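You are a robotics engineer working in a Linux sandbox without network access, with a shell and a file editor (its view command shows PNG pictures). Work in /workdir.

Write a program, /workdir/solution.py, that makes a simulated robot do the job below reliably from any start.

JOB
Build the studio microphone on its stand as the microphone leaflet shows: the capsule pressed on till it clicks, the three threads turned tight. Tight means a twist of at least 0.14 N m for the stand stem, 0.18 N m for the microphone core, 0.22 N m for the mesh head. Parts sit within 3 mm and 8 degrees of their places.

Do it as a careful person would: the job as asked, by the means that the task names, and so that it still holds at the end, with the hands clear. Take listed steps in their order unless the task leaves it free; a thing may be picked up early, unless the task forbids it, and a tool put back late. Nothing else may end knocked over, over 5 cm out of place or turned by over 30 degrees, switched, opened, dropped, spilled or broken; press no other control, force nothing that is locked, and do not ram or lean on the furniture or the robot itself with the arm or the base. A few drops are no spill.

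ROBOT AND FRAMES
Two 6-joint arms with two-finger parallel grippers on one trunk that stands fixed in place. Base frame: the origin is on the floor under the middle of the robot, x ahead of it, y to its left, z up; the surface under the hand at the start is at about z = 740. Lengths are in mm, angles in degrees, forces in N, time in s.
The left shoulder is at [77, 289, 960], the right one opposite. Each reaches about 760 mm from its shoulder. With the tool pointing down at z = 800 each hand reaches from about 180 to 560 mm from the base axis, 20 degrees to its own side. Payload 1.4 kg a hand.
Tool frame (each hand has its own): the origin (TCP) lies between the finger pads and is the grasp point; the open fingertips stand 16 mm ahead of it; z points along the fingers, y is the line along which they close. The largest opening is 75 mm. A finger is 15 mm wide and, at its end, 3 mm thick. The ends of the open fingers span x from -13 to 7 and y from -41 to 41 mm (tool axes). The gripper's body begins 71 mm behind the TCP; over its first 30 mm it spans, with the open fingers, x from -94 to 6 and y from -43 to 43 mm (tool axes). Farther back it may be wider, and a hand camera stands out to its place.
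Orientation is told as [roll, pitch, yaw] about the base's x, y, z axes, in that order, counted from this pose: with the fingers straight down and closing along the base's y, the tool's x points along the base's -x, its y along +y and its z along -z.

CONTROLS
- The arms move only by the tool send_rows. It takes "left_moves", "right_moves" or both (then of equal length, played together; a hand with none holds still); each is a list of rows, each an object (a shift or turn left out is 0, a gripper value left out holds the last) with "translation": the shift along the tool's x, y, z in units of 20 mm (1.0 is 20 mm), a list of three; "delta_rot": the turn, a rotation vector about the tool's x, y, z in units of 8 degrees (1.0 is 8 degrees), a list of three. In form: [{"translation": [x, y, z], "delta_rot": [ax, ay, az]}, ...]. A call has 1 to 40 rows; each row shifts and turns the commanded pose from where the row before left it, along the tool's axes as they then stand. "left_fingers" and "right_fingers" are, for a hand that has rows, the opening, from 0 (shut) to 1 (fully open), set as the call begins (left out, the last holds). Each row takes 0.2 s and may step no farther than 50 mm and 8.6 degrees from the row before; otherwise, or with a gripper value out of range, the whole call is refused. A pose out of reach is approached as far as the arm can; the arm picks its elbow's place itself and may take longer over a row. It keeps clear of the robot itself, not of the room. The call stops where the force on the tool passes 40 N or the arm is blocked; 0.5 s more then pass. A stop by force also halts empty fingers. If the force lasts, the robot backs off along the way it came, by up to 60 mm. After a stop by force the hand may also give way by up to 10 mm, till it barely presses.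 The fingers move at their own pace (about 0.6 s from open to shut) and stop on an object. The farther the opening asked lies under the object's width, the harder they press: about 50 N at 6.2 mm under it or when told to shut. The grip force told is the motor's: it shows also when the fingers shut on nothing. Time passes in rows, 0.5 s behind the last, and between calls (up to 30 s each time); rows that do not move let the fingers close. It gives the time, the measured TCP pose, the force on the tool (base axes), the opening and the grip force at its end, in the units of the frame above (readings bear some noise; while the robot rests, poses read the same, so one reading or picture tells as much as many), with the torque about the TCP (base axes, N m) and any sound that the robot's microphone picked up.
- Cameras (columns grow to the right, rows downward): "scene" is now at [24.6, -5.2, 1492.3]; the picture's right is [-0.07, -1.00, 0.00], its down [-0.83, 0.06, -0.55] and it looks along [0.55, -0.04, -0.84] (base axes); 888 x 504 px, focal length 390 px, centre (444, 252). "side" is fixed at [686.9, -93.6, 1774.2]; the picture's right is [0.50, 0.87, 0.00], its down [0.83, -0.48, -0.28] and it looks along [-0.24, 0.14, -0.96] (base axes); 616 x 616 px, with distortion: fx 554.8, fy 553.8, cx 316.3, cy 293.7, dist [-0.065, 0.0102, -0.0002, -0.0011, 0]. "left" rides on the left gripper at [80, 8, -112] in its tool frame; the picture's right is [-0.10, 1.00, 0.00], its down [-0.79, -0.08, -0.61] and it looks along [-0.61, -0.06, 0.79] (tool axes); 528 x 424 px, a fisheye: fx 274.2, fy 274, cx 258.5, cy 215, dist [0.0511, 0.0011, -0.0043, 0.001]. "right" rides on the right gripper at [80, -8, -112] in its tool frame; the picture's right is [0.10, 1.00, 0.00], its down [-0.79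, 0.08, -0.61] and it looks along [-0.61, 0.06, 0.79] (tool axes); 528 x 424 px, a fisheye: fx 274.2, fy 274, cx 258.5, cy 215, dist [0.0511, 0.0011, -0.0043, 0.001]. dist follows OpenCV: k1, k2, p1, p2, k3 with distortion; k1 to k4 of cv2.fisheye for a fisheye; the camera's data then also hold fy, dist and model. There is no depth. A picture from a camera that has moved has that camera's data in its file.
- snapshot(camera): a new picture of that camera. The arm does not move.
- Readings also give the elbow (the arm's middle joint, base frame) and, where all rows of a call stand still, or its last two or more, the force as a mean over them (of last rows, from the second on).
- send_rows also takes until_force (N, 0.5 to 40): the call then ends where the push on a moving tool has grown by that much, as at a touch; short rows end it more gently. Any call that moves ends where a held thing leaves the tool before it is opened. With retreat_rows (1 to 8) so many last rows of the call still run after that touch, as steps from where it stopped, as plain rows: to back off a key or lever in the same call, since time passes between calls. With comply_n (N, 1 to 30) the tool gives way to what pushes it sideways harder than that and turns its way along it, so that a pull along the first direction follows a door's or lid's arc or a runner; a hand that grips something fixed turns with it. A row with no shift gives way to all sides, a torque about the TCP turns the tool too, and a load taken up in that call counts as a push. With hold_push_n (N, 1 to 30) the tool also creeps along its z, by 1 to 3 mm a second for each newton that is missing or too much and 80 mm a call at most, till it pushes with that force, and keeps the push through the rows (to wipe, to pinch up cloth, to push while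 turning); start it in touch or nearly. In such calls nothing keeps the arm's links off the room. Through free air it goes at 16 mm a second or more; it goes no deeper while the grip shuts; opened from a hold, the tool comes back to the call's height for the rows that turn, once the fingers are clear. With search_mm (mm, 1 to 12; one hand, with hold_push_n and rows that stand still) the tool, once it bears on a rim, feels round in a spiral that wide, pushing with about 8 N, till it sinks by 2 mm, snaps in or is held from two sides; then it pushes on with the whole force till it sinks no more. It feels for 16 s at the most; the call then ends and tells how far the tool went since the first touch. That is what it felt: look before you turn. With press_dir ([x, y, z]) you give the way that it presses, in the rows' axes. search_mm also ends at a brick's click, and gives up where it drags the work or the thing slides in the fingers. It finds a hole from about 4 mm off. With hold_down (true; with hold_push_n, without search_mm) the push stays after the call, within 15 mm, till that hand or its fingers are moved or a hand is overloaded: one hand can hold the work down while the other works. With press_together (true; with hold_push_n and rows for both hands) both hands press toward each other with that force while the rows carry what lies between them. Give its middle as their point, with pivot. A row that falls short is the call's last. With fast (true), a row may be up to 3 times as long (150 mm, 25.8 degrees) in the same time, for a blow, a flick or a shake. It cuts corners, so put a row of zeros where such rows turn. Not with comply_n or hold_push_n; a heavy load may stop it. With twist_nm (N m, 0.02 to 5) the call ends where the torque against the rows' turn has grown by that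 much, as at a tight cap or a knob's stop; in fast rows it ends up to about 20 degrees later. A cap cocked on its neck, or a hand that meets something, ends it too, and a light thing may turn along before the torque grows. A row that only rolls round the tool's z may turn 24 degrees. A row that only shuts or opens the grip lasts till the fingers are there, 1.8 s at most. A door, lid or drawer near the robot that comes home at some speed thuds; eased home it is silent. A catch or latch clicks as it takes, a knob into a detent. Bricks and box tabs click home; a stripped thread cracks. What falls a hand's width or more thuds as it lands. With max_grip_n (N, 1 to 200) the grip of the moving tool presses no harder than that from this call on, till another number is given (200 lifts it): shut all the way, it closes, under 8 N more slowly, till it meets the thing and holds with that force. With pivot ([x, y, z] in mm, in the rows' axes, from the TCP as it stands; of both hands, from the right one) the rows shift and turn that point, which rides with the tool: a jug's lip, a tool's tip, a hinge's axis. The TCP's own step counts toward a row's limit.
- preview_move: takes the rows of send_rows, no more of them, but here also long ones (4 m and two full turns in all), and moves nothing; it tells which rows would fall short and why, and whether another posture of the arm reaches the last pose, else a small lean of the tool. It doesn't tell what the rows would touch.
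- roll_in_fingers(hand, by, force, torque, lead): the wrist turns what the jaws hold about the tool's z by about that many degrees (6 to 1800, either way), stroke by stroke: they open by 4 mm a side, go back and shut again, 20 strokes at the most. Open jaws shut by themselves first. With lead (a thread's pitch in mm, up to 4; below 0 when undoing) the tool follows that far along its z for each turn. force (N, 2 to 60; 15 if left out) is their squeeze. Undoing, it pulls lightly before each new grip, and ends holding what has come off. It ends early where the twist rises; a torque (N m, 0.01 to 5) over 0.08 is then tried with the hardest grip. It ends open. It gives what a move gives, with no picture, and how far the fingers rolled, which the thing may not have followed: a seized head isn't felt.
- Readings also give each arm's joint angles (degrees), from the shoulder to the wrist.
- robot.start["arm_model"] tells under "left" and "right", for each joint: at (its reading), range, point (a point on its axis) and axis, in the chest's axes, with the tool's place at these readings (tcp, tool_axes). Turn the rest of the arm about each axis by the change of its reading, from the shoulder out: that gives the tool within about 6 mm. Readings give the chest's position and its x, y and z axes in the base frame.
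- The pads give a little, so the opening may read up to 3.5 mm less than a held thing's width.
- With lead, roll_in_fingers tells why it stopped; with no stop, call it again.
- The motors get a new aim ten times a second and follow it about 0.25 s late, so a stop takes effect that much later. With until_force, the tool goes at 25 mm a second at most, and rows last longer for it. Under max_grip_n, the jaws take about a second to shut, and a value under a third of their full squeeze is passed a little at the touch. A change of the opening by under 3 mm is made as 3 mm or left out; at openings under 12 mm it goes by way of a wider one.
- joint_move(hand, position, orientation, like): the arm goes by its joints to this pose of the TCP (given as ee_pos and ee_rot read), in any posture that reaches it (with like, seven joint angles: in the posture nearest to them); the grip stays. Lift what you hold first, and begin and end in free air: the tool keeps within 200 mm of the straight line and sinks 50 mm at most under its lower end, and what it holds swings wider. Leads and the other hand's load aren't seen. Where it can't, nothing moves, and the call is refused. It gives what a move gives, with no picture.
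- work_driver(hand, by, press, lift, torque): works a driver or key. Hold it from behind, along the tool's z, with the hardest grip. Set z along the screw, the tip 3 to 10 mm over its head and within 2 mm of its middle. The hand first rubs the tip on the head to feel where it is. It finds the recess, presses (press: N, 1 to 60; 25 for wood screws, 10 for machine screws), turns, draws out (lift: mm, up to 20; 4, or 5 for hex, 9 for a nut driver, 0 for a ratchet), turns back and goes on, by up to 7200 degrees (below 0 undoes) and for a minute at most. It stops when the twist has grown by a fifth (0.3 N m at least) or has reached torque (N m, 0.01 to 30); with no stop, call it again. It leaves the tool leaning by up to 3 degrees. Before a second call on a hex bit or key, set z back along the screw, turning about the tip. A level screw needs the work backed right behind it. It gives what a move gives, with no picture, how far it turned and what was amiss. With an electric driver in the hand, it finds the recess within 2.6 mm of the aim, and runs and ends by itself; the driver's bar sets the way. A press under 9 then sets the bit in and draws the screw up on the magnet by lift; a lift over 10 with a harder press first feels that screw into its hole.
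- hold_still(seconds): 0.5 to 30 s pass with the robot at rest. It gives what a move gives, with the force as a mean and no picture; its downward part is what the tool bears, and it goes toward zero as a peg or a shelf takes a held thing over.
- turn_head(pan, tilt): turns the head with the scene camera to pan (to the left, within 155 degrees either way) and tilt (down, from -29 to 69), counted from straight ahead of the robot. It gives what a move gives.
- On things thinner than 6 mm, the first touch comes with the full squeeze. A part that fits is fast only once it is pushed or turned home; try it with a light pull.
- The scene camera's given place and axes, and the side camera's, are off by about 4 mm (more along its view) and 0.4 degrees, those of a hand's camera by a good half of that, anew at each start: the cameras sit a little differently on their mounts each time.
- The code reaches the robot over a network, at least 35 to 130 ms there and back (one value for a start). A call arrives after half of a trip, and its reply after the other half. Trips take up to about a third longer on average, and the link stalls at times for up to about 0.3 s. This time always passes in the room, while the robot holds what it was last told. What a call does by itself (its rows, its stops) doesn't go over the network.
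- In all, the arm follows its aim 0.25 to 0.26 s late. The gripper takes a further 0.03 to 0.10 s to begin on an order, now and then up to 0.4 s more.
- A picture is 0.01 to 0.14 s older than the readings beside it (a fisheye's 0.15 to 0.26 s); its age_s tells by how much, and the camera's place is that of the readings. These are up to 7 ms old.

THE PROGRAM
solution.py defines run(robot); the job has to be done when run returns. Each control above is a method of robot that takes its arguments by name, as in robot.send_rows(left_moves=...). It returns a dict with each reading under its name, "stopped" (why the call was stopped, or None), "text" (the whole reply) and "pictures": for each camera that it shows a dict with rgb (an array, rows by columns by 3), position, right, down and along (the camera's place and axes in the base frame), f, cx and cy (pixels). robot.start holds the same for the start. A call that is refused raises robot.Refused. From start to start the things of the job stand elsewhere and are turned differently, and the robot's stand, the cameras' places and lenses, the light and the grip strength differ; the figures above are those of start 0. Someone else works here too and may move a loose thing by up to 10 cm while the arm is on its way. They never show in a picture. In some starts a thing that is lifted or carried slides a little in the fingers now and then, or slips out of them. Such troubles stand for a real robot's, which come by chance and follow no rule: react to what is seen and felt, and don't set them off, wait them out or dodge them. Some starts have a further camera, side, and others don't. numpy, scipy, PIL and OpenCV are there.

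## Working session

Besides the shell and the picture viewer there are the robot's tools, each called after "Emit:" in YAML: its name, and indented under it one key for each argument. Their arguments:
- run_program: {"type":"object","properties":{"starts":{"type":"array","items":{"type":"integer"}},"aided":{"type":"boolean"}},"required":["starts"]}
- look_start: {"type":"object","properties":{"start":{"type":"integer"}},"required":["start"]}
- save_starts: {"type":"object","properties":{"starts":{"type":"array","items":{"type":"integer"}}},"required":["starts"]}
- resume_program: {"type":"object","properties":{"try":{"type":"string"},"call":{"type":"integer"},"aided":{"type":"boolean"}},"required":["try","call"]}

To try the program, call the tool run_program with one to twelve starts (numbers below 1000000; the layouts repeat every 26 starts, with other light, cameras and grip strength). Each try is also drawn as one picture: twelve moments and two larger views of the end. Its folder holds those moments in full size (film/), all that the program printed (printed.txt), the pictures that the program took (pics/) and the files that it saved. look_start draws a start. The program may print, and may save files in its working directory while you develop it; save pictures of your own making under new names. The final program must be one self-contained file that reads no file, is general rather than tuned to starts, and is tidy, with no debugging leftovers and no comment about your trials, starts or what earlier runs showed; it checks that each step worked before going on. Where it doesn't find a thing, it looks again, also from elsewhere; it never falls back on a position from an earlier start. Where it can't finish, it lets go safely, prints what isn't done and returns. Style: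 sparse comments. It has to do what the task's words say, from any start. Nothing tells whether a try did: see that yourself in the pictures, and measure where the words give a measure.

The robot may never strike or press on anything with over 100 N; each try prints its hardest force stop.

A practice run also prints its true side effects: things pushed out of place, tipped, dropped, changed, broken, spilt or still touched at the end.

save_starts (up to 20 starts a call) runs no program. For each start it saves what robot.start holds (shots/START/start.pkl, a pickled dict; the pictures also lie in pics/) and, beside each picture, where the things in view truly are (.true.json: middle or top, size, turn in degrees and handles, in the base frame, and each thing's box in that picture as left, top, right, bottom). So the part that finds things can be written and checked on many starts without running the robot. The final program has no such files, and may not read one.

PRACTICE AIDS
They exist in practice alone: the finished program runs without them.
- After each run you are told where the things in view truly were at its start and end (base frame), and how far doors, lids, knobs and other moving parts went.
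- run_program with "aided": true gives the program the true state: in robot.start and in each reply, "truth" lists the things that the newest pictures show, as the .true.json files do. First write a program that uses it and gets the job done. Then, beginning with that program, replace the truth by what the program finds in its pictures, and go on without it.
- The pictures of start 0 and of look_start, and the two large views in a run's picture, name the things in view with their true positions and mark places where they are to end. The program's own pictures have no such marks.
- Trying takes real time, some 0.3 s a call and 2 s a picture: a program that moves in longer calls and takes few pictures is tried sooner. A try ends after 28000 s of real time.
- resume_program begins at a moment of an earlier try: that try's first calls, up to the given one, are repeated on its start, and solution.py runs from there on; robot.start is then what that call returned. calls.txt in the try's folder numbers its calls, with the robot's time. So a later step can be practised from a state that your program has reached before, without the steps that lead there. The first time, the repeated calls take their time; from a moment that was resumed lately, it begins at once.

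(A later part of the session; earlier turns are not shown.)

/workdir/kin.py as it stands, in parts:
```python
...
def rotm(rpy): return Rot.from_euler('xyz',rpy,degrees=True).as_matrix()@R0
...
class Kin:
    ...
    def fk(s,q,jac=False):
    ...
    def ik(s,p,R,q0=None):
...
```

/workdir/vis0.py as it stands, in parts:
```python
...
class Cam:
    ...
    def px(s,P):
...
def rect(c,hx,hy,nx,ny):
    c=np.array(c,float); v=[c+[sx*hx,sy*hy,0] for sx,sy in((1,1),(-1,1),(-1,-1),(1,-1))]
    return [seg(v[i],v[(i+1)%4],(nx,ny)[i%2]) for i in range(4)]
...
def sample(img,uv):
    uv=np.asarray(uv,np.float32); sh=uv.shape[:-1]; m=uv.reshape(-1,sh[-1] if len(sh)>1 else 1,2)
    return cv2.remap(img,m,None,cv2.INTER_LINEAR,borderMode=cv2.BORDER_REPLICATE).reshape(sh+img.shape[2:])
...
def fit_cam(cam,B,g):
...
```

```bash
cd /workdir && cat > t2.py <<'E'
from vis0 import *
g=dict(hx=135,hy=310,R=72,H=12,fil=2)
for run in (1,12,21):
    st,log=pickle.load(open(f'/workdir/runs/007_start{run}/log.pkl','rb'))
    fit=pickle.load(open(f'/workdir/runs/007_start{run}/fit.pkl','rb'))
    B=log[0]['B']
    # noise check
    for h in('left','right'):
        K=Kin(st,h); A=[];Bq=[];C=[]
        for l in log[1:]:
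            if l['h']!=h: continue
            c=Cam(l['pic']); pm=np.array(l['r'][h+'_ee_pos']); Rm=rotm(l['r'][h+'_ee_rot'])
            pq,Rq=K.fk(np.array(l['r'][h+'_joint angles'])[[0,1,3,4,5,6]])
            A.append(np.r_[Rm.T@(c.p-pm),np.degrees(Rot.from_matrix(Rm.T@c.R).as_rotvec())]); Bq.append(np.r_[Rq.T@(c.p-pq),np.degrees(Rot.from_matrix(Rq.T@c.R).as_rotvec())]); C.append(np.r_[pm-pq,np.degrees(Rot.from_matrix(Rm@Rq.T).as_rotvec())])
        print(h,'cam-ee',np.mean(A,0),np.std(A,0),'cam-q',np.std(Bq,0),'ee-q',np.mean(C,0),np.std(C,0))
    for h in('left','right'):
        Hs=np.zeros((9,9)); bs=np.zeros(9); N=0; ss=0
        for l,(i,p,R,sd,P,e,n,kind) in zip(log,fit):
            if l.get('h')!=h: continue
            c=Cam(l['pic']); f0=c.f.copy(); c0=c.c.copy()
            def f(x):
                c.p=p+x[:3]; c.R=Rot.from_rotvec(x[3:6]/100).as_matrix()@R
                Q=P.copy(); y=x[6:]
                Q[kind==0,0]+=y[0]; Q[kind==2,0]-=y[1]; Q[kind==1,1]*=1; 
                return Q,y
            def res(x):
                Q,y=f(x); Q=P.copy()
                d=P-B
                Q[:,0]+=y[0]*((kind<4)&(abs(d[:,0]-125)<.01))-y[1]*((kind<4)&(abs(d[:,0]+145)<.01))
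                Q[:,1]+=y[2]*((kind<4)&(abs(abs(d[:,1])-310)<.01))*np.sign(d[:,1])
                Q[kind==5,2]+=y[3]
                Q[kind==4,:2]+=y[4]*d[kind==4,:2]/72
                c.c=c0+y[5:7]; c.f=f0*(1+y[7]/1000)
                return ((c.px(Q)-e)*n).sum(1)+y[8]
            r=res(np.zeros(15)); J=np.array([(res(d*.01)-r)/.01 for d in np.eye(15)]).T
            a,b=J[:,:6],J[:,6:]; Pn=np.eye(len(r))-a@np.linalg.pinv(a)
            Hs+=b.T@Pn@b; bs+=b.T@Pn@r; ss+=r@Pn@r; N+=len(r)
        y=-np.linalg.solve(Hs,bs); print(run,h,'far near hy H Rlow cx cy f bias',y,.3*np.sqrt(np.diag(np.linalg.inv(Hs))),np.sqrt(ss/N),np.sqrt((ss+y@bs)/N))
E
python3 t2.py
```

```text
left cam-ee [  80.05    8.17 -112.16  -28.4   -31.33   91.79] [0.33 0.34 0.22 0.03 0.05 0.03] cam-q [0.34 0.39 0.21 0.05 0.05 0.04] ee-q [-0.13  0.08  0.05  0.   -0.   -0.02] [0.19 0.17 0.3  0.04 0.05 0.04]
right cam-ee [  80.51   -8.76 -112.8   -30.58  -27.71   81.16] [0.53 0.6  0.39 0.05 0.04 0.02] cam-q [0.48 0.58 0.35 0.06 0.04 0.04] ee-q [-0.11  0.14  0.07  0.   -0.01 -0.01] [0.24 0.27 0.26 0.04 0.04 0.06]
1 left far near hy H Rlow cx cy f bias [-2.89 -0.67 -2.13 -0.95  0.08  0.66 -6.98 -3.24  0.07] [0.17 0.15 0.32 0.11 0.05 0.73 0.57 0.69 0.05] 0.30323384536348774 0.2543104488740539
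1 right far near hy H Rlow cx cy f bias [-2.11  0.35 -1.24 -0.66 -0.1  -6.89 -2.58  1.99 -0.25] [0.22 0.17 0.42 0.12 0.04 0.96 0.6  0.96 0.06] 0.26790268985409216 0.20849808636302847
left cam-ee [  80.31    7.68 -112.21  -28.45  -31.36   91.8 ] [0.22 0.49 0.23 0.04 0.04 0.02] cam-q [0.29 0.53 0.24 0.05 0.05 0.04] ee-q [-0.1   0.26 -0.06  0.    0.01  0.01] [0.19 0.25 0.29 0.04 0.05 0.06]
right cam-ee [  79.51   -9.88 -111.97  -30.6   -27.75   81.12] [0.88 0.26 0.7  0.04 0.03 0.03] cam-q [0.82 0.3  0.65 0.06 0.04 0.04] ee-q [-0.19  0.21 -0.   -0.01  0.02 -0.  ] [0.19 0.21 0.32 0.05 0.05 0.05]
12 left far near hy H Rlow cx cy f bias [-1.79 -0.24 -1.3  -0.28 -0.42  2.42 -4.03 -6.49  0.03] [0.17 0.16 0.32 0.12 0.05 0.77 0.49 0.68 0.05] 0.33306760432774823 0.29908013794844157
12 right far near hy H Rlow cx cy f bias [-3.38 -0.49 -3.91 -0.38 -0.09 -5.36 -1.88  3.21  0.1 ] [0.23 0.16 0.42 0.12 0.04 0.85 0.56 0.94 0.06] 0.29763486020608554 0.25504088765103705
left cam-ee [  79.21    7.17 -111.43  -28.43  -31.5    91.75] [0.32 0.28 0.28 0.06 0.04 0.03] cam-q [0.31 0.31 0.25 0.07 0.04 0.05] ee-q [ 0.06  0.09 -0.09  0.02  0.01  0.01] [0.22 0.23 0.34 0.04 0.05 0.05]
right cam-ee [  77.94   -6.87 -111.17  -30.45  -27.77   81.09] [0.53 0.77 0.43 0.05 0.04 0.04] cam-q [0.59 0.88 0.48 0.06 0.07 0.06] ee-q [ 0.05  0.1  -0.01  0.    0.01  0.03] [0.23 0.25 0.31 0.04 0.06 0.06]
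21 left far near hy H Rlow cx cy f bias [-3.44 -0.77 -2.73 -0.65 -0.09  3.01 -4.22 -8.56  0.16] [0.17 0.14 0.28 0.11 0.05 0.64 0.4  0.73 0.04] 0.3491896406008161 0.29078287322192403
21 right far near hy H Rlow cx cy f bias [-1.33  0.86 -1.49 -0.14 -0.22 -1.4   0.33  4.28 -0.29] [0.21 0.17 0.36 0.12 0.04 0.72 0.45 0.84 0.06] 0.3135784375542057 0.23774377726555773
```

```bash
cd /workdir && cat > t3.py <<'E'
from vis0 import *
from scipy.optimize import least_squares
import vis0
# refit with corrected board
def board_rect(B): return rect(B+[-10-.9,0,0],135-1.2,310-2,70,30)
src=open('vis0.py').read()
g=dict(hx=135-1.2,hy=308,R=72,H=11.6,fil=2)
old=vis0.rect; vis0.rect=lambda c,hx,hy,a,b: old(c+[-1,0,0],hx,hy,a,b)
for run in (1,12,21):
    st,log=pickle.load(open(f'/workdir/runs/007_start{run}/log.pkl','rb'))
    B=log[0]['B']
    for h in('left','right'):
        K=Kin(st,h); D=[]
        for l in log[1:]:
            if l['h']!=h: continue
            c=Cam(l['pic']); p0,Rc=c.p.copy(),c.R.copy(); pm=np.array(l['r'][h+'_ee_pos']); Rm=rotm(l['r'][h+'_ee_rot'])
            x,r,kind,sd,P,e,n=fit_cam(c,B,g)
            q=np.array(l['r'][h+'_joint angles'])[[0,1,3,4,5,6]]; q,_=K.ik(pm,Rm,q); qc,_=K.ik(*l['cmd'],q)
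            D.append((q,qc,pm,Rm,p0,Rc,c.p,c.R))
        A=np.vstack([np.hstack([d[3],np.eye(3)]) for d in D]); b=np.hstack([d[4]-d[2] for d in D]); s=np.linalg.lstsq(A,b,rcond=None)[0]
        print(run,h,'mount',s,'res',(A@s-b).std())
        mp=np.mean([d[3].T@(d[4]-d[2]) for d in D],0); mR=Rot.from_matrix([d[3].T@d[5] for d in D]).mean().as_matrix()
        def tau(q):
            p,R,P,A=K.fk(q,True); com=[(P[1]+P[2])/2,(P[2]+P[3])/2,P[4],p+R@[-30,0,-110]]; m=[1.2,1.,.5,.9]; first=[1,2,3,5]
            return np.array([sum(np.cross(c-P[j],[0,0,-9.8*mm])@A[j] for c,mm,f in zip(com,m,first) if j<=f)/1000 for j in range(6)])
        Ts=[tau(d[0]) for d in D]
        def res(x,mode):
            out=[]
            for (q,qc,pm,Rm,p0,Rc,p1,R1),T in zip(D,Ts):
                qq=q+x[:6]
                if mode>=1: qq=qq+x[15:21]*T
                if mode>=2: qq=qq+x[21:27]*np.clip((qc-q)/.2,-1,1)
                if mode>=3: qq=qq+x[27:33]*np.tanh(T/.1)
                p,R=K.fk(qq); p=p+R@x[6:9]+x[12:15]; R=R@Rot.from_rotvec(np.radians(x[9:12])).as_matrix()
                Rt=R1@mR.T; pt=p1-Rt@mp
                out.append(np.r_[p-pt,3*np.degrees(Rot.from_matrix(R@Rt.T).as_rotvec())])
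            return np.array(out)
        for mode in range(4):
            pr=np.r_[[1/2]*6,[1/4]*3,[1/2]*3,[1/3]*3,[1/1.]*6,[1/.5]*12]
            s=least_squares(lambda x:np.r_[res(x,mode).ravel(),pr*x],np.zeros(33),loss='soft_l1',f_scale=1.5); r=res(s.x,mode)
            print('   ',mode,np.sqrt((r**2).mean(0))/[1,1,1,3,3,3], '' if mode<3 else '')
        x=s.x; print('     off',x[:6],'tool',x[6:12],'base',x[12:15],'\n     comp',x[15:21],'bl',x[21:27],'sg',x[27:])
E
python3 t3.py
```

```text
1 left mount [  79.47    7.72 -111.89   -0.29    0.84   -0.16] res 0.15099173930174384
    0 [1.04 0.92 1.38 0.25 0.22 0.29] 
    1 [1.05 0.95 1.37 0.24 0.19 0.28] 
    2 [1.12 0.89 1.25 0.25 0.2  0.24] 
    3 [1.13 0.89 1.26 0.25 0.2  0.23] 
     off [-0.3  -0.78 -0.01 -2.07  0.2  -0.61] tool [-0.56  0.18 -2.48 -0.16 -0.    0.57] base [-8.56 -1.56 -3.74] 
     comp [-0.    0.05  0.14 -0.03  0.01  0.04] bl [-0.07 -0.05  0.03 -0.01 -0.04 -0.12] sg [ 0.   -0.05 -0.   -0.15 -0.04  0.09]
1 right mount [  79.46   -7.8  -111.92   -0.6    -1.76    0.18] res 0.1563918589182619
    0 [1.09 1.01 1.03 0.19 0.19 0.24] 
    1 [1.05 1.03 1.02 0.18 0.19 0.24] 
    2 [1.03 0.79 0.9  0.16 0.19 0.22] 
    3 [1.03 0.79 0.9  0.16 0.19 0.22] 
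     off [ 0.63  0.26 -0.35 -0.64  2.14  0.1 ] tool [ 1.23  0.06 -4.27  0.02 -0.63  0.09] base [-1.71  0.56  0.83] 
     comp [ 0.    0.02  0.18 -0.12 -0.17 -0.01] bl [-0.13 -0.09  0.03 -0.02 -0.06 -0.05] sg [-0.    0.02 -0.02 -0.05 -0.   -0.03]
12 left mount [  79.5     7.87 -112.02   -0.9     0.31   -0.26] res 0.18188545927941896
    0 [1.29 0.94 1.63 0.34 0.26 0.33] 
    1 [1.3  0.96 1.61 0.32 0.25 0.31] 
    2 [1.34 0.75 1.55 0.32 0.25 0.3 ] 
    3 [1.34 0.76 1.56 0.32 0.25 0.3 ] 
     off [-0.22 -0.56 -0.31 -1.28  0.03  0.72] tool [-3.85 -1.1  -2.79 -0.14 -0.25 -0.5 ] base [-6.65  0.91 -6.65] 
     comp [ 0.    0.03  0.12 -0.07 -0.13  0.01] bl [-0.13 -0.11 -0.05 -0.03 -0.   -0.1 ] sg [ 0.   -0.03 -0.02 -0.14 -0.08  0.02]
12 right mount [  79.55   -7.79 -111.91    1.23   -2.01    0.26] res 0.17702358004518365
    0 [1.66 1.18 0.92 0.19 0.25 0.4 ] 
    1 [1.59 1.2  0.94 0.19 0.25 0.4 ] 
    2 [1.56 1.12 0.97 0.19 0.25 0.37] 
    3 [1.57 1.12 0.97 0.19 0.25 0.37] 
     off [-0.04  0.23 -0.14  0.1   0.23  0.93] tool [ 0.48  3.51 -2.33 -0.25 -0.35  0.31] base [ 0.9  -0.79  0.38] 
     comp [0.   0.02 0.13 0.   0.01 0.03] bl [-0.11 -0.04  0.03 -0.03 -0.01  0.03] sg [-0.    0.01 -0.01 -0.02 -0.02  0.06]
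21 left mount [  79.55    7.75 -111.9     0.09   -0.89   -0.18] res 0.17875218762753853
    0 [1.49 1.19 2.55 0.32 0.42 0.47] 
    1 [1.49 1.18 2.61 0.24 0.43 0.42] 
    2 [1.46 0.95 2.58 0.28 0.42 0.32] 
    3 [1.48 0.96 2.58 0.27 0.42 0.32] 
     off [-1.21 -0.97 -0.46 -0.91 -2.56 -1.42] tool [-0.82  0.48 -2.01 -0.23  0.24  1.3 ] base [-3.03 -1.35 -5.46] 
     comp [ 0.    0.    0.31  0.53  0.29 -0.03] bl [-0.16  0.06 -0.04  0.07 -0.09 -0.22] sg [ 0.   -0.06 -0.03 -0.05  0.21 -0.08]
21 right mount [  79.42   -7.73 -111.9     1.06    1.82    0.2 ] res 0.15818827881344227
    0 [1.11 0.72 0.86 0.17 0.19 0.35] 
    1 [1.01 0.72 0.88 0.17 0.19 0.35] 
    2 [1.01 0.71 0.85 0.17 0.19 0.33] 
    3 [1.01 0.71 0.85 0.16 0.19 0.33] 
     off [ 0.1  -0.1   0.   -1.6  -0.15  1.22] tool [ 2.8   0.15 -1.08 -0.04 -0.42  1.18] base [-3.93 -3.11 -0.26] 
     comp [-0.    0.03  0.11 -0.13 -0.06  0.08] bl [-0.09 -0.03 -0.02  0.01 -0.03 -0.  ] sg [-0.   -0.01  0.   -0.08 -0.03  0.23]
```

```bash
cd /workdir && cat > t4.py <<'E'
from vis0 import *
out=[]
for h in('left','right'):
    ims=[]
    for s in range(26):
        st=pickle.load(open(f'shots/{s}/start.pkl','rb')); c=Cam(st['pictures'][h])
        if s<8: print(c.f,c.c,c.k,c.rgb.shape)
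        c.p=np.zeros(3); c.R=np.eye(3)
        u,v=np.meshgrid(np.linspace(-1,1,900),np.linspace(-.35,.9,562))
        uv=c.px(np.stack([u,v,u*0+1],-1)*100)
        im=sample(c.rgb.astype(np.float32),uv); ims.append(im/im.mean()*70)
    ims=np.array(ims)
    out.append(np.vstack([np.clip(255*(np.mean(ims,0)/255)**.7,0,255),np.clip(np.std(ims,0)*6,0,255)])[:,:,::-1])
cv2.imwrite('pics/a.png',np.hstack(out))
E
python3 t4.py
```

```text
[274.2 274. ] [258.5 215. ] [ 0.05  0.   -0.    0.  ] (424, 528, 3)
[274.2 274. ] [258.5 215. ] [ 0.05  0.   -0.    0.  ] (424, 528, 3)
[274.2 274. ] [258.5 215. ] [ 0.05  0.   -0.    0.  ] (424, 528, 3)
[274.2 274. ] [258.5 215. ] [ 0.05  0.   -0.    0.  ] (424, 528, 3)
[274.2 274. ] [258.5 215. ] [ 0.05  0.   -0.    0.  ] (424, 528, 3)
[274.2 274. ] [258.5 215. ] [ 0.05  0.   -0.    0.  ] (424, 528, 3)
[274.2 274. ] [258.5 215. ] [ 0.05  0.   -0.    0.  ] (424, 528, 3)
[274.2 274. ] [258.5 215. ] [ 0.05  0.   -0.    0.  ] (424, 528, 3)
[274.2 274. ] [258.5 215. ] [ 0.05  0.   -0.    0.  ] (424, 528, 3)
[274.2 274. ] [258.5 215. ] [ 0.05  0.   -0.    0.  ] (424, 528, 3)
[274.2 274. ] [258.5 215. ] [ 0.05  0.   -0.    0.  ] (424, 528, 3)
[274.2 274. ] [258.5 215. ] [ 0.05  0.   -0.    0.  ] (424, 528, 3)
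[274.2 274. ] [258.5 215. ] [ 0.05  0.   -0.    0.  ] (424, 528, 3)
[274.2 274. ] [258.5 215. ] [ 0.05  0.   -0.    0.  ] (424, 528, 3)
[274.2 274. ] [258.5 215. ] [ 0.05  0.   -0.    0.  ] (424, 528, 3)
[274.2 274. ] [258.5 215. ] [ 0.05  0.   -0.    0.  ] (424, 528, 3)[ WARN:0@1.805] global loadsave.cpp:1063 imwrite_ Unsupported depth image for selected encoder is fallbacked to CV_8U.
```

View /workdir/pics/a.png

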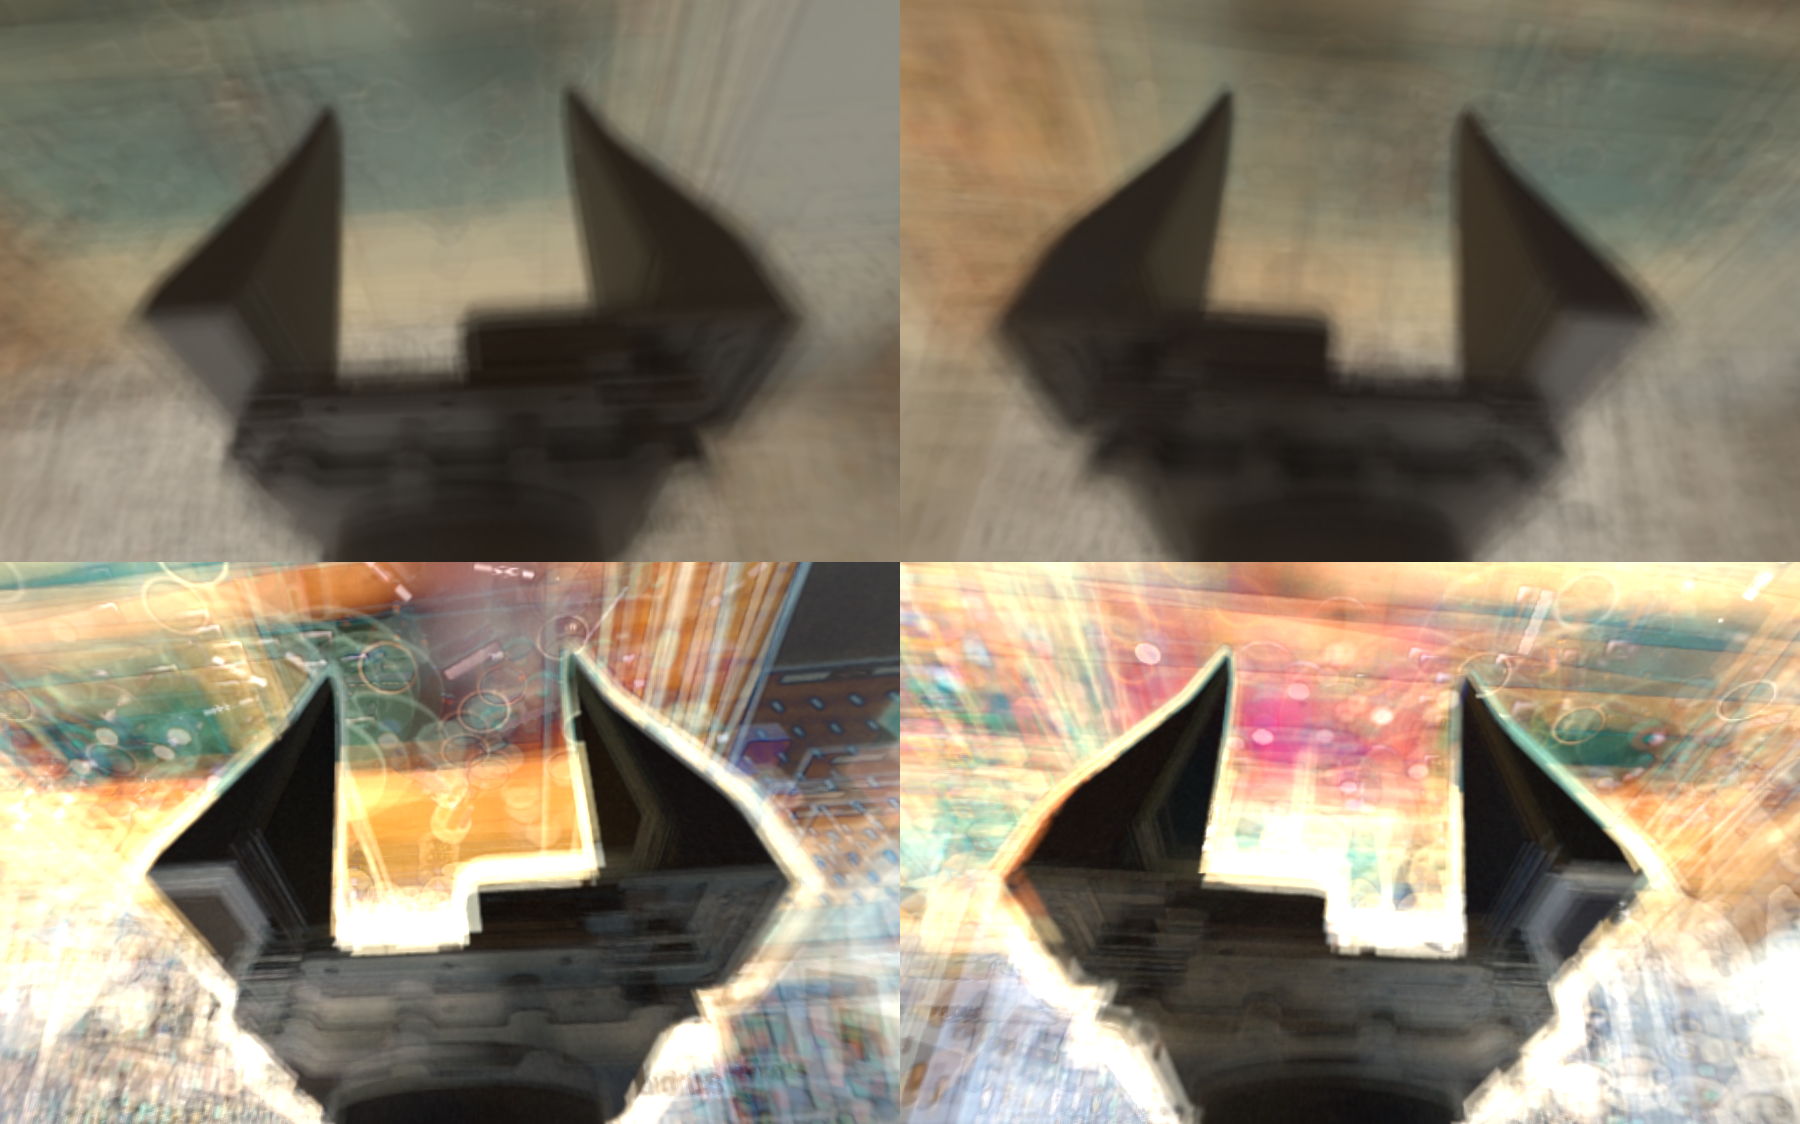

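```bash
cd /workdir && cat > t5.py <<'E'
from vis0 import *
for s in range(8):
    st=pickle.load(open(f'shots/{s}/start.pkl','rb'))
    for h in('left','right'):
        im=st['pictures'][h]['rgb'].astype(float).sum(2)
        def e(v):
            v=np.convolve(v,[1/3]*3,'same')[1:]; return int(np.argmax(v>.5*np.median(v[55:70])))
        print(s,h,[e(im[2]),e(im[2,::-1]),e(im[-3]),e(im[-3,::-1])],end=' ')
    p=st['pictures']['scene']; print(p['f'],p['cx'],p['cy'],p.get('dist'),p['rgb'].shape)
E
python3 t5.py
cat > t6.py <<'E'
from vis0 import *
import vis0
g=dict(hx=135-1.2,hy=308,R=72,H=11.6,fil=2)
old=vis0.rect; vis0.rect=lambda c,hx,hy,a,b: old(c+[-1,0,0],hx,hy,a,b)
NG=9; cams=[(r,h) for r in(1,12,21) for h in('left','right')]; NI=6
data={r:pickle.load(open(f'/workdir/runs/007_start{r}/log.pkl','rb'))[1] for r in(1,12,21)}
Y=np.zeros(NG+NI*6)
def model(P,kind,B,y):
    Q=P.copy(); d=P-B
    Q[:,0]+=y[0]*(kind==0)*0
    fx=(kind<4)&(abs(d[:,0]-(-11+g['hx']))<.01); nx=(kind<4)&(abs(d[:,0]-(-11-g['hx']))<.01); sy=(kind<4)&(abs(abs(d[:,1])-g['hy'])<.01)
    Q[:,0]+=y[0]*fx-y[1]*nx; Q[:,1]+=y[2]*sy*(d[:,1]>0)-y[3]*sy*(d[:,1]<0)
    Q[kind==5,2]+=y[4]; Q[kind==4,2]+=y[5]; Q[kind==5,:2]+=y[6]*d[kind==5,:2]/72; Q[kind<4,2]+=y[7]
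    return Q
obs=[]
for ci,(run,h) in enumerate(cams):
    for l in data[run][1:]:
        if l['h']!=h: continue
        c=Cam(l['pic']); x,r,kind,sd,P,e,n=fit_cam(c,data[run][0]['B'],g); ok=abs(r)<2
        obs.append([ci,c,c.p.copy(),c.R.copy(),np.zeros(6),P[ok],e[ok],n[ok],kind[ok],data[run][0]['B']])
f0=c.f.copy(); c0=c.c.copy(); k0=np.array(c.k)
for it in range(8):
    Hs=np.zeros((len(Y),)*2); bs=np.zeros(len(Y)); back=[]; rr=[]
    for o in obs:
        ci,c,p,R,x0,P,e,n,kind,B=o; idx=np.r_[:NG,NG+NI*ci:NG+NI*ci+NI]
        def res(x):
            c.p=p+x[:3]; c.R=Rot.from_rotvec(x[3:6]/100).as_matrix()@R; y=x[6:6+NG]; z=x[6+NG:]
            c.c=c0+z[:2]; c.f=f0*(1+z[2]/1000)*[1,1+z[3]/1000]; c.k=k0+[z[4]/1000,0,0,0]
            return ((c.px(model(P,kind,B,y))-e)*n).sum(1)+z[5]*(kind<4)+y[8]*(kind>=4)
        x=np.r_[x0,Y[idx]]; r=res(x); J=np.array([(res(x+d*.01)-r)/.01 for d in np.eye(len(x))]).T
        w=1/(1+(r/.35)**2)/.25; J*=w[:,None]; rr.append(r); r=r*w
        a,b=J[:,:6],J[:,6:]; ai=np.linalg.pinv(a); Pn=np.eye(len(r))-a@ai
        Hs[np.ix_(idx,idx)]+=b.T@Pn@b; bs[idx]+=b.T@Pn@r; back.append((ai,r,b,idx))
    pr=np.diag(np.r_[[1/2.]*4,[1/1.]*3,1000,3,[1/10,1/10,1/20,1/10,1/10,3]*6]**2)
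    dy=-np.linalg.solve(Hs+pr,bs+pr@Y); Y+=dy
    for o,(ai,r,b,idx) in zip(obs,back): o[4]=o[4]-ai@(r+b@dy[idx])
    rr=np.hstack(rr)
print(np.median(abs(rr))*1.48); sd=np.sqrt(np.diag(np.linalg.inv(Hs+pr)))
print('far near left right H low Rtop z bias',Y[:NG],sd[:NG]); print('cx cy f fy k1 bias\n',Y[NG:].reshape(6,-1),sd[NG:NG+NI])
E
python3 t6.py
```

```text
0 left [11, 22, 6, 15] 0 right [12, 21, 6, 16] 389.8 444.0 252.0 None (504, 888, 3)
1 left [33, 22, 5, 15] 1 right [11, 22, 5, 15] 388.5 444.0 252.0 None (504, 888, 3)
2 left [12, 21, 5, 15] 2 right [12, 22, 5, 15] 345.2 444.0 252.0 None (504, 888, 3)
3 left [12, 22, 5, 15] 3 right [12, 21, 6, 15] 353.4 444.0 252.0 None (504, 888, 3)
4 left [12, 22, 13, 16] 4 right [11, 21, 5, 15] 354.1 444.0 252.0 None (504, 888, 3)
5 left [12, 22, 6, 15] 5 right [11, 22, 6, 15] 409.2 444.0 252.0 None (504, 888, 3)
6 left [45, 24, 6, 15] 6 right [12, 22, 5, 16] 324.1 444.0 252.0 None (504, 888, 3)
7 left [12, 21, 6, 15] 7 right [12, 22, 6, 16] 399.2 444.0 252.0 None (504, 888, 3)
0.15417763779385707
far near left right H low Rtop z bias [ 1.54  0.04  2.19  1.91  1.84  3.43 -0.01 -0.   -0.25] [0.08 0.07 0.21 0.22 0.05 0.07 0.02 0.   0.05]
cx cy f fy k1 bias
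 [[-0.84 -2.46 -5.47 -5.44  2.91  0.1 ]
 [-0.45 -0.68 -2.91 -1.03  0.81 -0.05]
 [-0.2  -3.36 -4.86 -4.45  0.33  0.09]
 [-0.47 -1.43 -2.36 -1.12 -0.16  0.04]
 [-1.06 -0.79 -0.28  2.97 -4.85  0.05]
 [-1.26 -0.46 -6.96 -3.87  1.88 -0.17]] [0.54 0.36 0.71 0.94 0.55 0.06]
```

```bash
cd /workdir && cat > t7.py <<'E'
from vis0 import *
import vis0
g=dict(hx=135,hy=310,R=72,H=13.5,fil=2)
cams=[(r,h) for r in(1,12,21) for h in('left','right')]
data={r:pickle.load(open(f'/workdir/runs/007_start{r}/log.pkl','rb'))[1] for r in(1,12,21)}
obs=[]
for ci,(run,h) in enumerate(cams):
    for l in data[run][1:]:
        if l['h']!=h: continue
        c=Cam(l['pic']); c.c=c.c-.5; x,r,kind,sd,P,e,n=fit_cam(c,data[run][0]['B'],g); ok=abs(r)<3.5
        obs.append([ci,c,c.p.copy(),c.R.copy(),np.zeros(6),P[ok],e[ok],n[ok],kind[ok],data[run][0]['B']])
f0=c.f.copy(); c0=c.c.copy(); k0=np.array(c.k)
def model(P,kind,B,y,cp):
    Q=P.copy(); d=P-B
    fx=(kind<4)&(abs(d[:,0]-125)<.01); nx=(kind<4)&(abs(d[:,0]+145)<.01); sy=(kind<4)&(abs(abs(d[:,1])-310)<.01)
    Q[:,0]+=y[0]*fx-y[1]*nx; Q[:,1]+=y[2]*sy*(d[:,1]>0)-y[3]*sy*(d[:,1]<0)
    for k,(r,z,f) in((4,(72+y[4],2+y[5],y[6])),(5,(70+y[7],11.5+y[8],2+y[9]))):
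        m=kind==k; n=d[m]*[1,1,0]; n/=np.linalg.norm(n,axis=1)[:,None]; c=B+n*r+[0,0,z]; w=cp-c; a=(w*n).sum(1); b=w[:,2]
        Q[m]=c+f*(b[:,None]*n-a[:,None]*np.array([0,0,1.]))/np.hypot(a,b)[:,None]
    return Q
NG=12; NI=4
for free in (0,1):
  Y=np.zeros(NG+NI*6)
  for it in range(6):
    Hs=np.zeros((len(Y),)*2); bs=np.zeros(len(Y)); back=[]; rr=[]
    for o in obs:
        ci,c,p,R,x0,P,e,n,kind,B=o; idx=np.r_[:NG,NG+NI*ci:NG+NI*ci+NI]
        def res(x):
            c.p=p+x[:3]; c.R=Rot.from_rotvec(x[3:6]/100).as_matrix()@R; y=x[6:6+NG]; z=x[6+NG:]
            c.c=c0+z[:2]; c.f=f0*(1+z[2]/1000)*[1,1+z[3]/1000]
            return ((c.px(model(P,kind,B,y,p))-e)*n).sum(1)+y[10]*(kind<4)+y[11]*(kind>=4)
        x=np.r_[x0,Y[idx]]; r=res(x); J=np.array([(res(x+d*.01)-r)/.01 for d in np.eye(len(x))]).T
        w=1/(1+(r/.35)**2)/.25; J*=w[:,None]; rr.append(r); r=r*w
        a,b=J[:,:6],J[:,6:]; ai=np.linalg.pinv(a); Pn=np.eye(len(r))-a@ai
        Hs[np.ix_(idx,idx)]+=b.T@Pn@b; bs[idx]+=b.T@Pn@r; back.append((ai,r,b,idx))
    pr=np.diag(np.r_[[1/2.]*10,3,3,([1/10,1/10,1/20,1/10] if free else [1e3]*4)*6]**2)
    dy=-np.linalg.solve(Hs+pr,bs+pr@Y); Y+=dy
    for o,(ai,r,b,idx) in zip(obs,back): o[4]=o[4]-ai@(r+b@dy[idx])
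    rr=np.hstack(rr)
  print(np.median(abs(rr))*1.48); sd=np.sqrt(np.diag(np.linalg.inv(Hs+pr)))
  print('far near left right  r z f  r z f bias',Y[:NG],sd[:NG])
  if free: print('cx cy f fy\n',Y[NG:].reshape(6,-1),sd[NG:NG+NI])
E
python3 t7.py
```

```text
0.153882929567247
far near left right  r z f  r z f bias [-0.19  0.6   0.91  0.3  -4.38  3.42  5.37 -1.51 -1.52  2.44 -0.22  0.11] [0.51 0.59 1.26 1.26 0.35 0.13 0.24 0.29 0.1  0.12 0.05 0.04]
0.14826591411818485
far near left right  r z f  r z f bias [-0.27  0.51  1.05  0.28 -4.36  3.29  5.3  -1.55 -1.46  2.45 -0.16  0.1 ] [0.51 0.59 1.26 1.26 0.35 0.13 0.24 0.29 0.1  0.12 0.06 0.05]
cx cy f fy
 [[-0.64 -0.85 -1.36 -1.82]
 [ 0.67 -0.38 -0.63  0.25]
 [ 0.02 -1.43 -2.98 -3.23]
 [-0.31 -0.74 -1.28 -2.44]
 [-0.8   0.19 -2.41  1.27]
 [ 0.97 -0.06 -3.05  1.71]] [0.49 0.26 0.61 0.76]
```

```bash
cd /workdir
cat > solution.py <<'E'
import numpy as np, pickle, os, sys
sys.path.insert(0,'/workdir')
from kin import *
def run(robot):
    K={h:Kin(robot.start,h) for h in('left','right')}
    log=[]
    def go(h,p,o): return robot.joint_move(hand=h,position=list(p),orientation=list(o))
    def snap(c,r): log.append(dict(cam=c,r=r,pic=robot.snapshot(camera=c)['pictures'][c]))
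    go('right',[280,-450,1000],[0,0,0]); go('left',[280,450,1000],[0,0,0])
    go('right',[420,-420,1080],[0,-60,0]); go('left',[420,300,1080],[0,-60,0])
    for w in (1,.7,.45,.2,0,1):
        r=robot.send_rows(left_moves=[{}]*2,right_moves=[{}]*2,left_fingers=w,right_fingers=w)
        print(w,r['time'],r['left_gripper_width'],r['right_gripper_width'],r['left_gripper_force'])
        if len(log)<10: snap('left',r); snap('right',r)
    if 'side' in robot.start['pictures'] and robot.start['left_ee_pos'][0]<290:
        go('left',[400,120,1030],[0,-45,0]); 
        for p,o in(([360,-60,1090],[0,-55,80]),([400,-80,1020],[0,-70,80]),([470,-60,1080],[0,-55,100])):
            try: r=go('right',p,o); snap('right',r)
            except robot.Refused as e: print(e)
        go('right',[330,-120,1080],[0,-55,60]); go('left',[380,80,1060],[0,-45,-70])
        r=robot.hold_still(seconds=.5); snap('right',r); snap('left',r); snap('scene',r)
    pickle.dump((robot.start,log),open('log.pkl','wb'))
E
```

```text
(no output)
```

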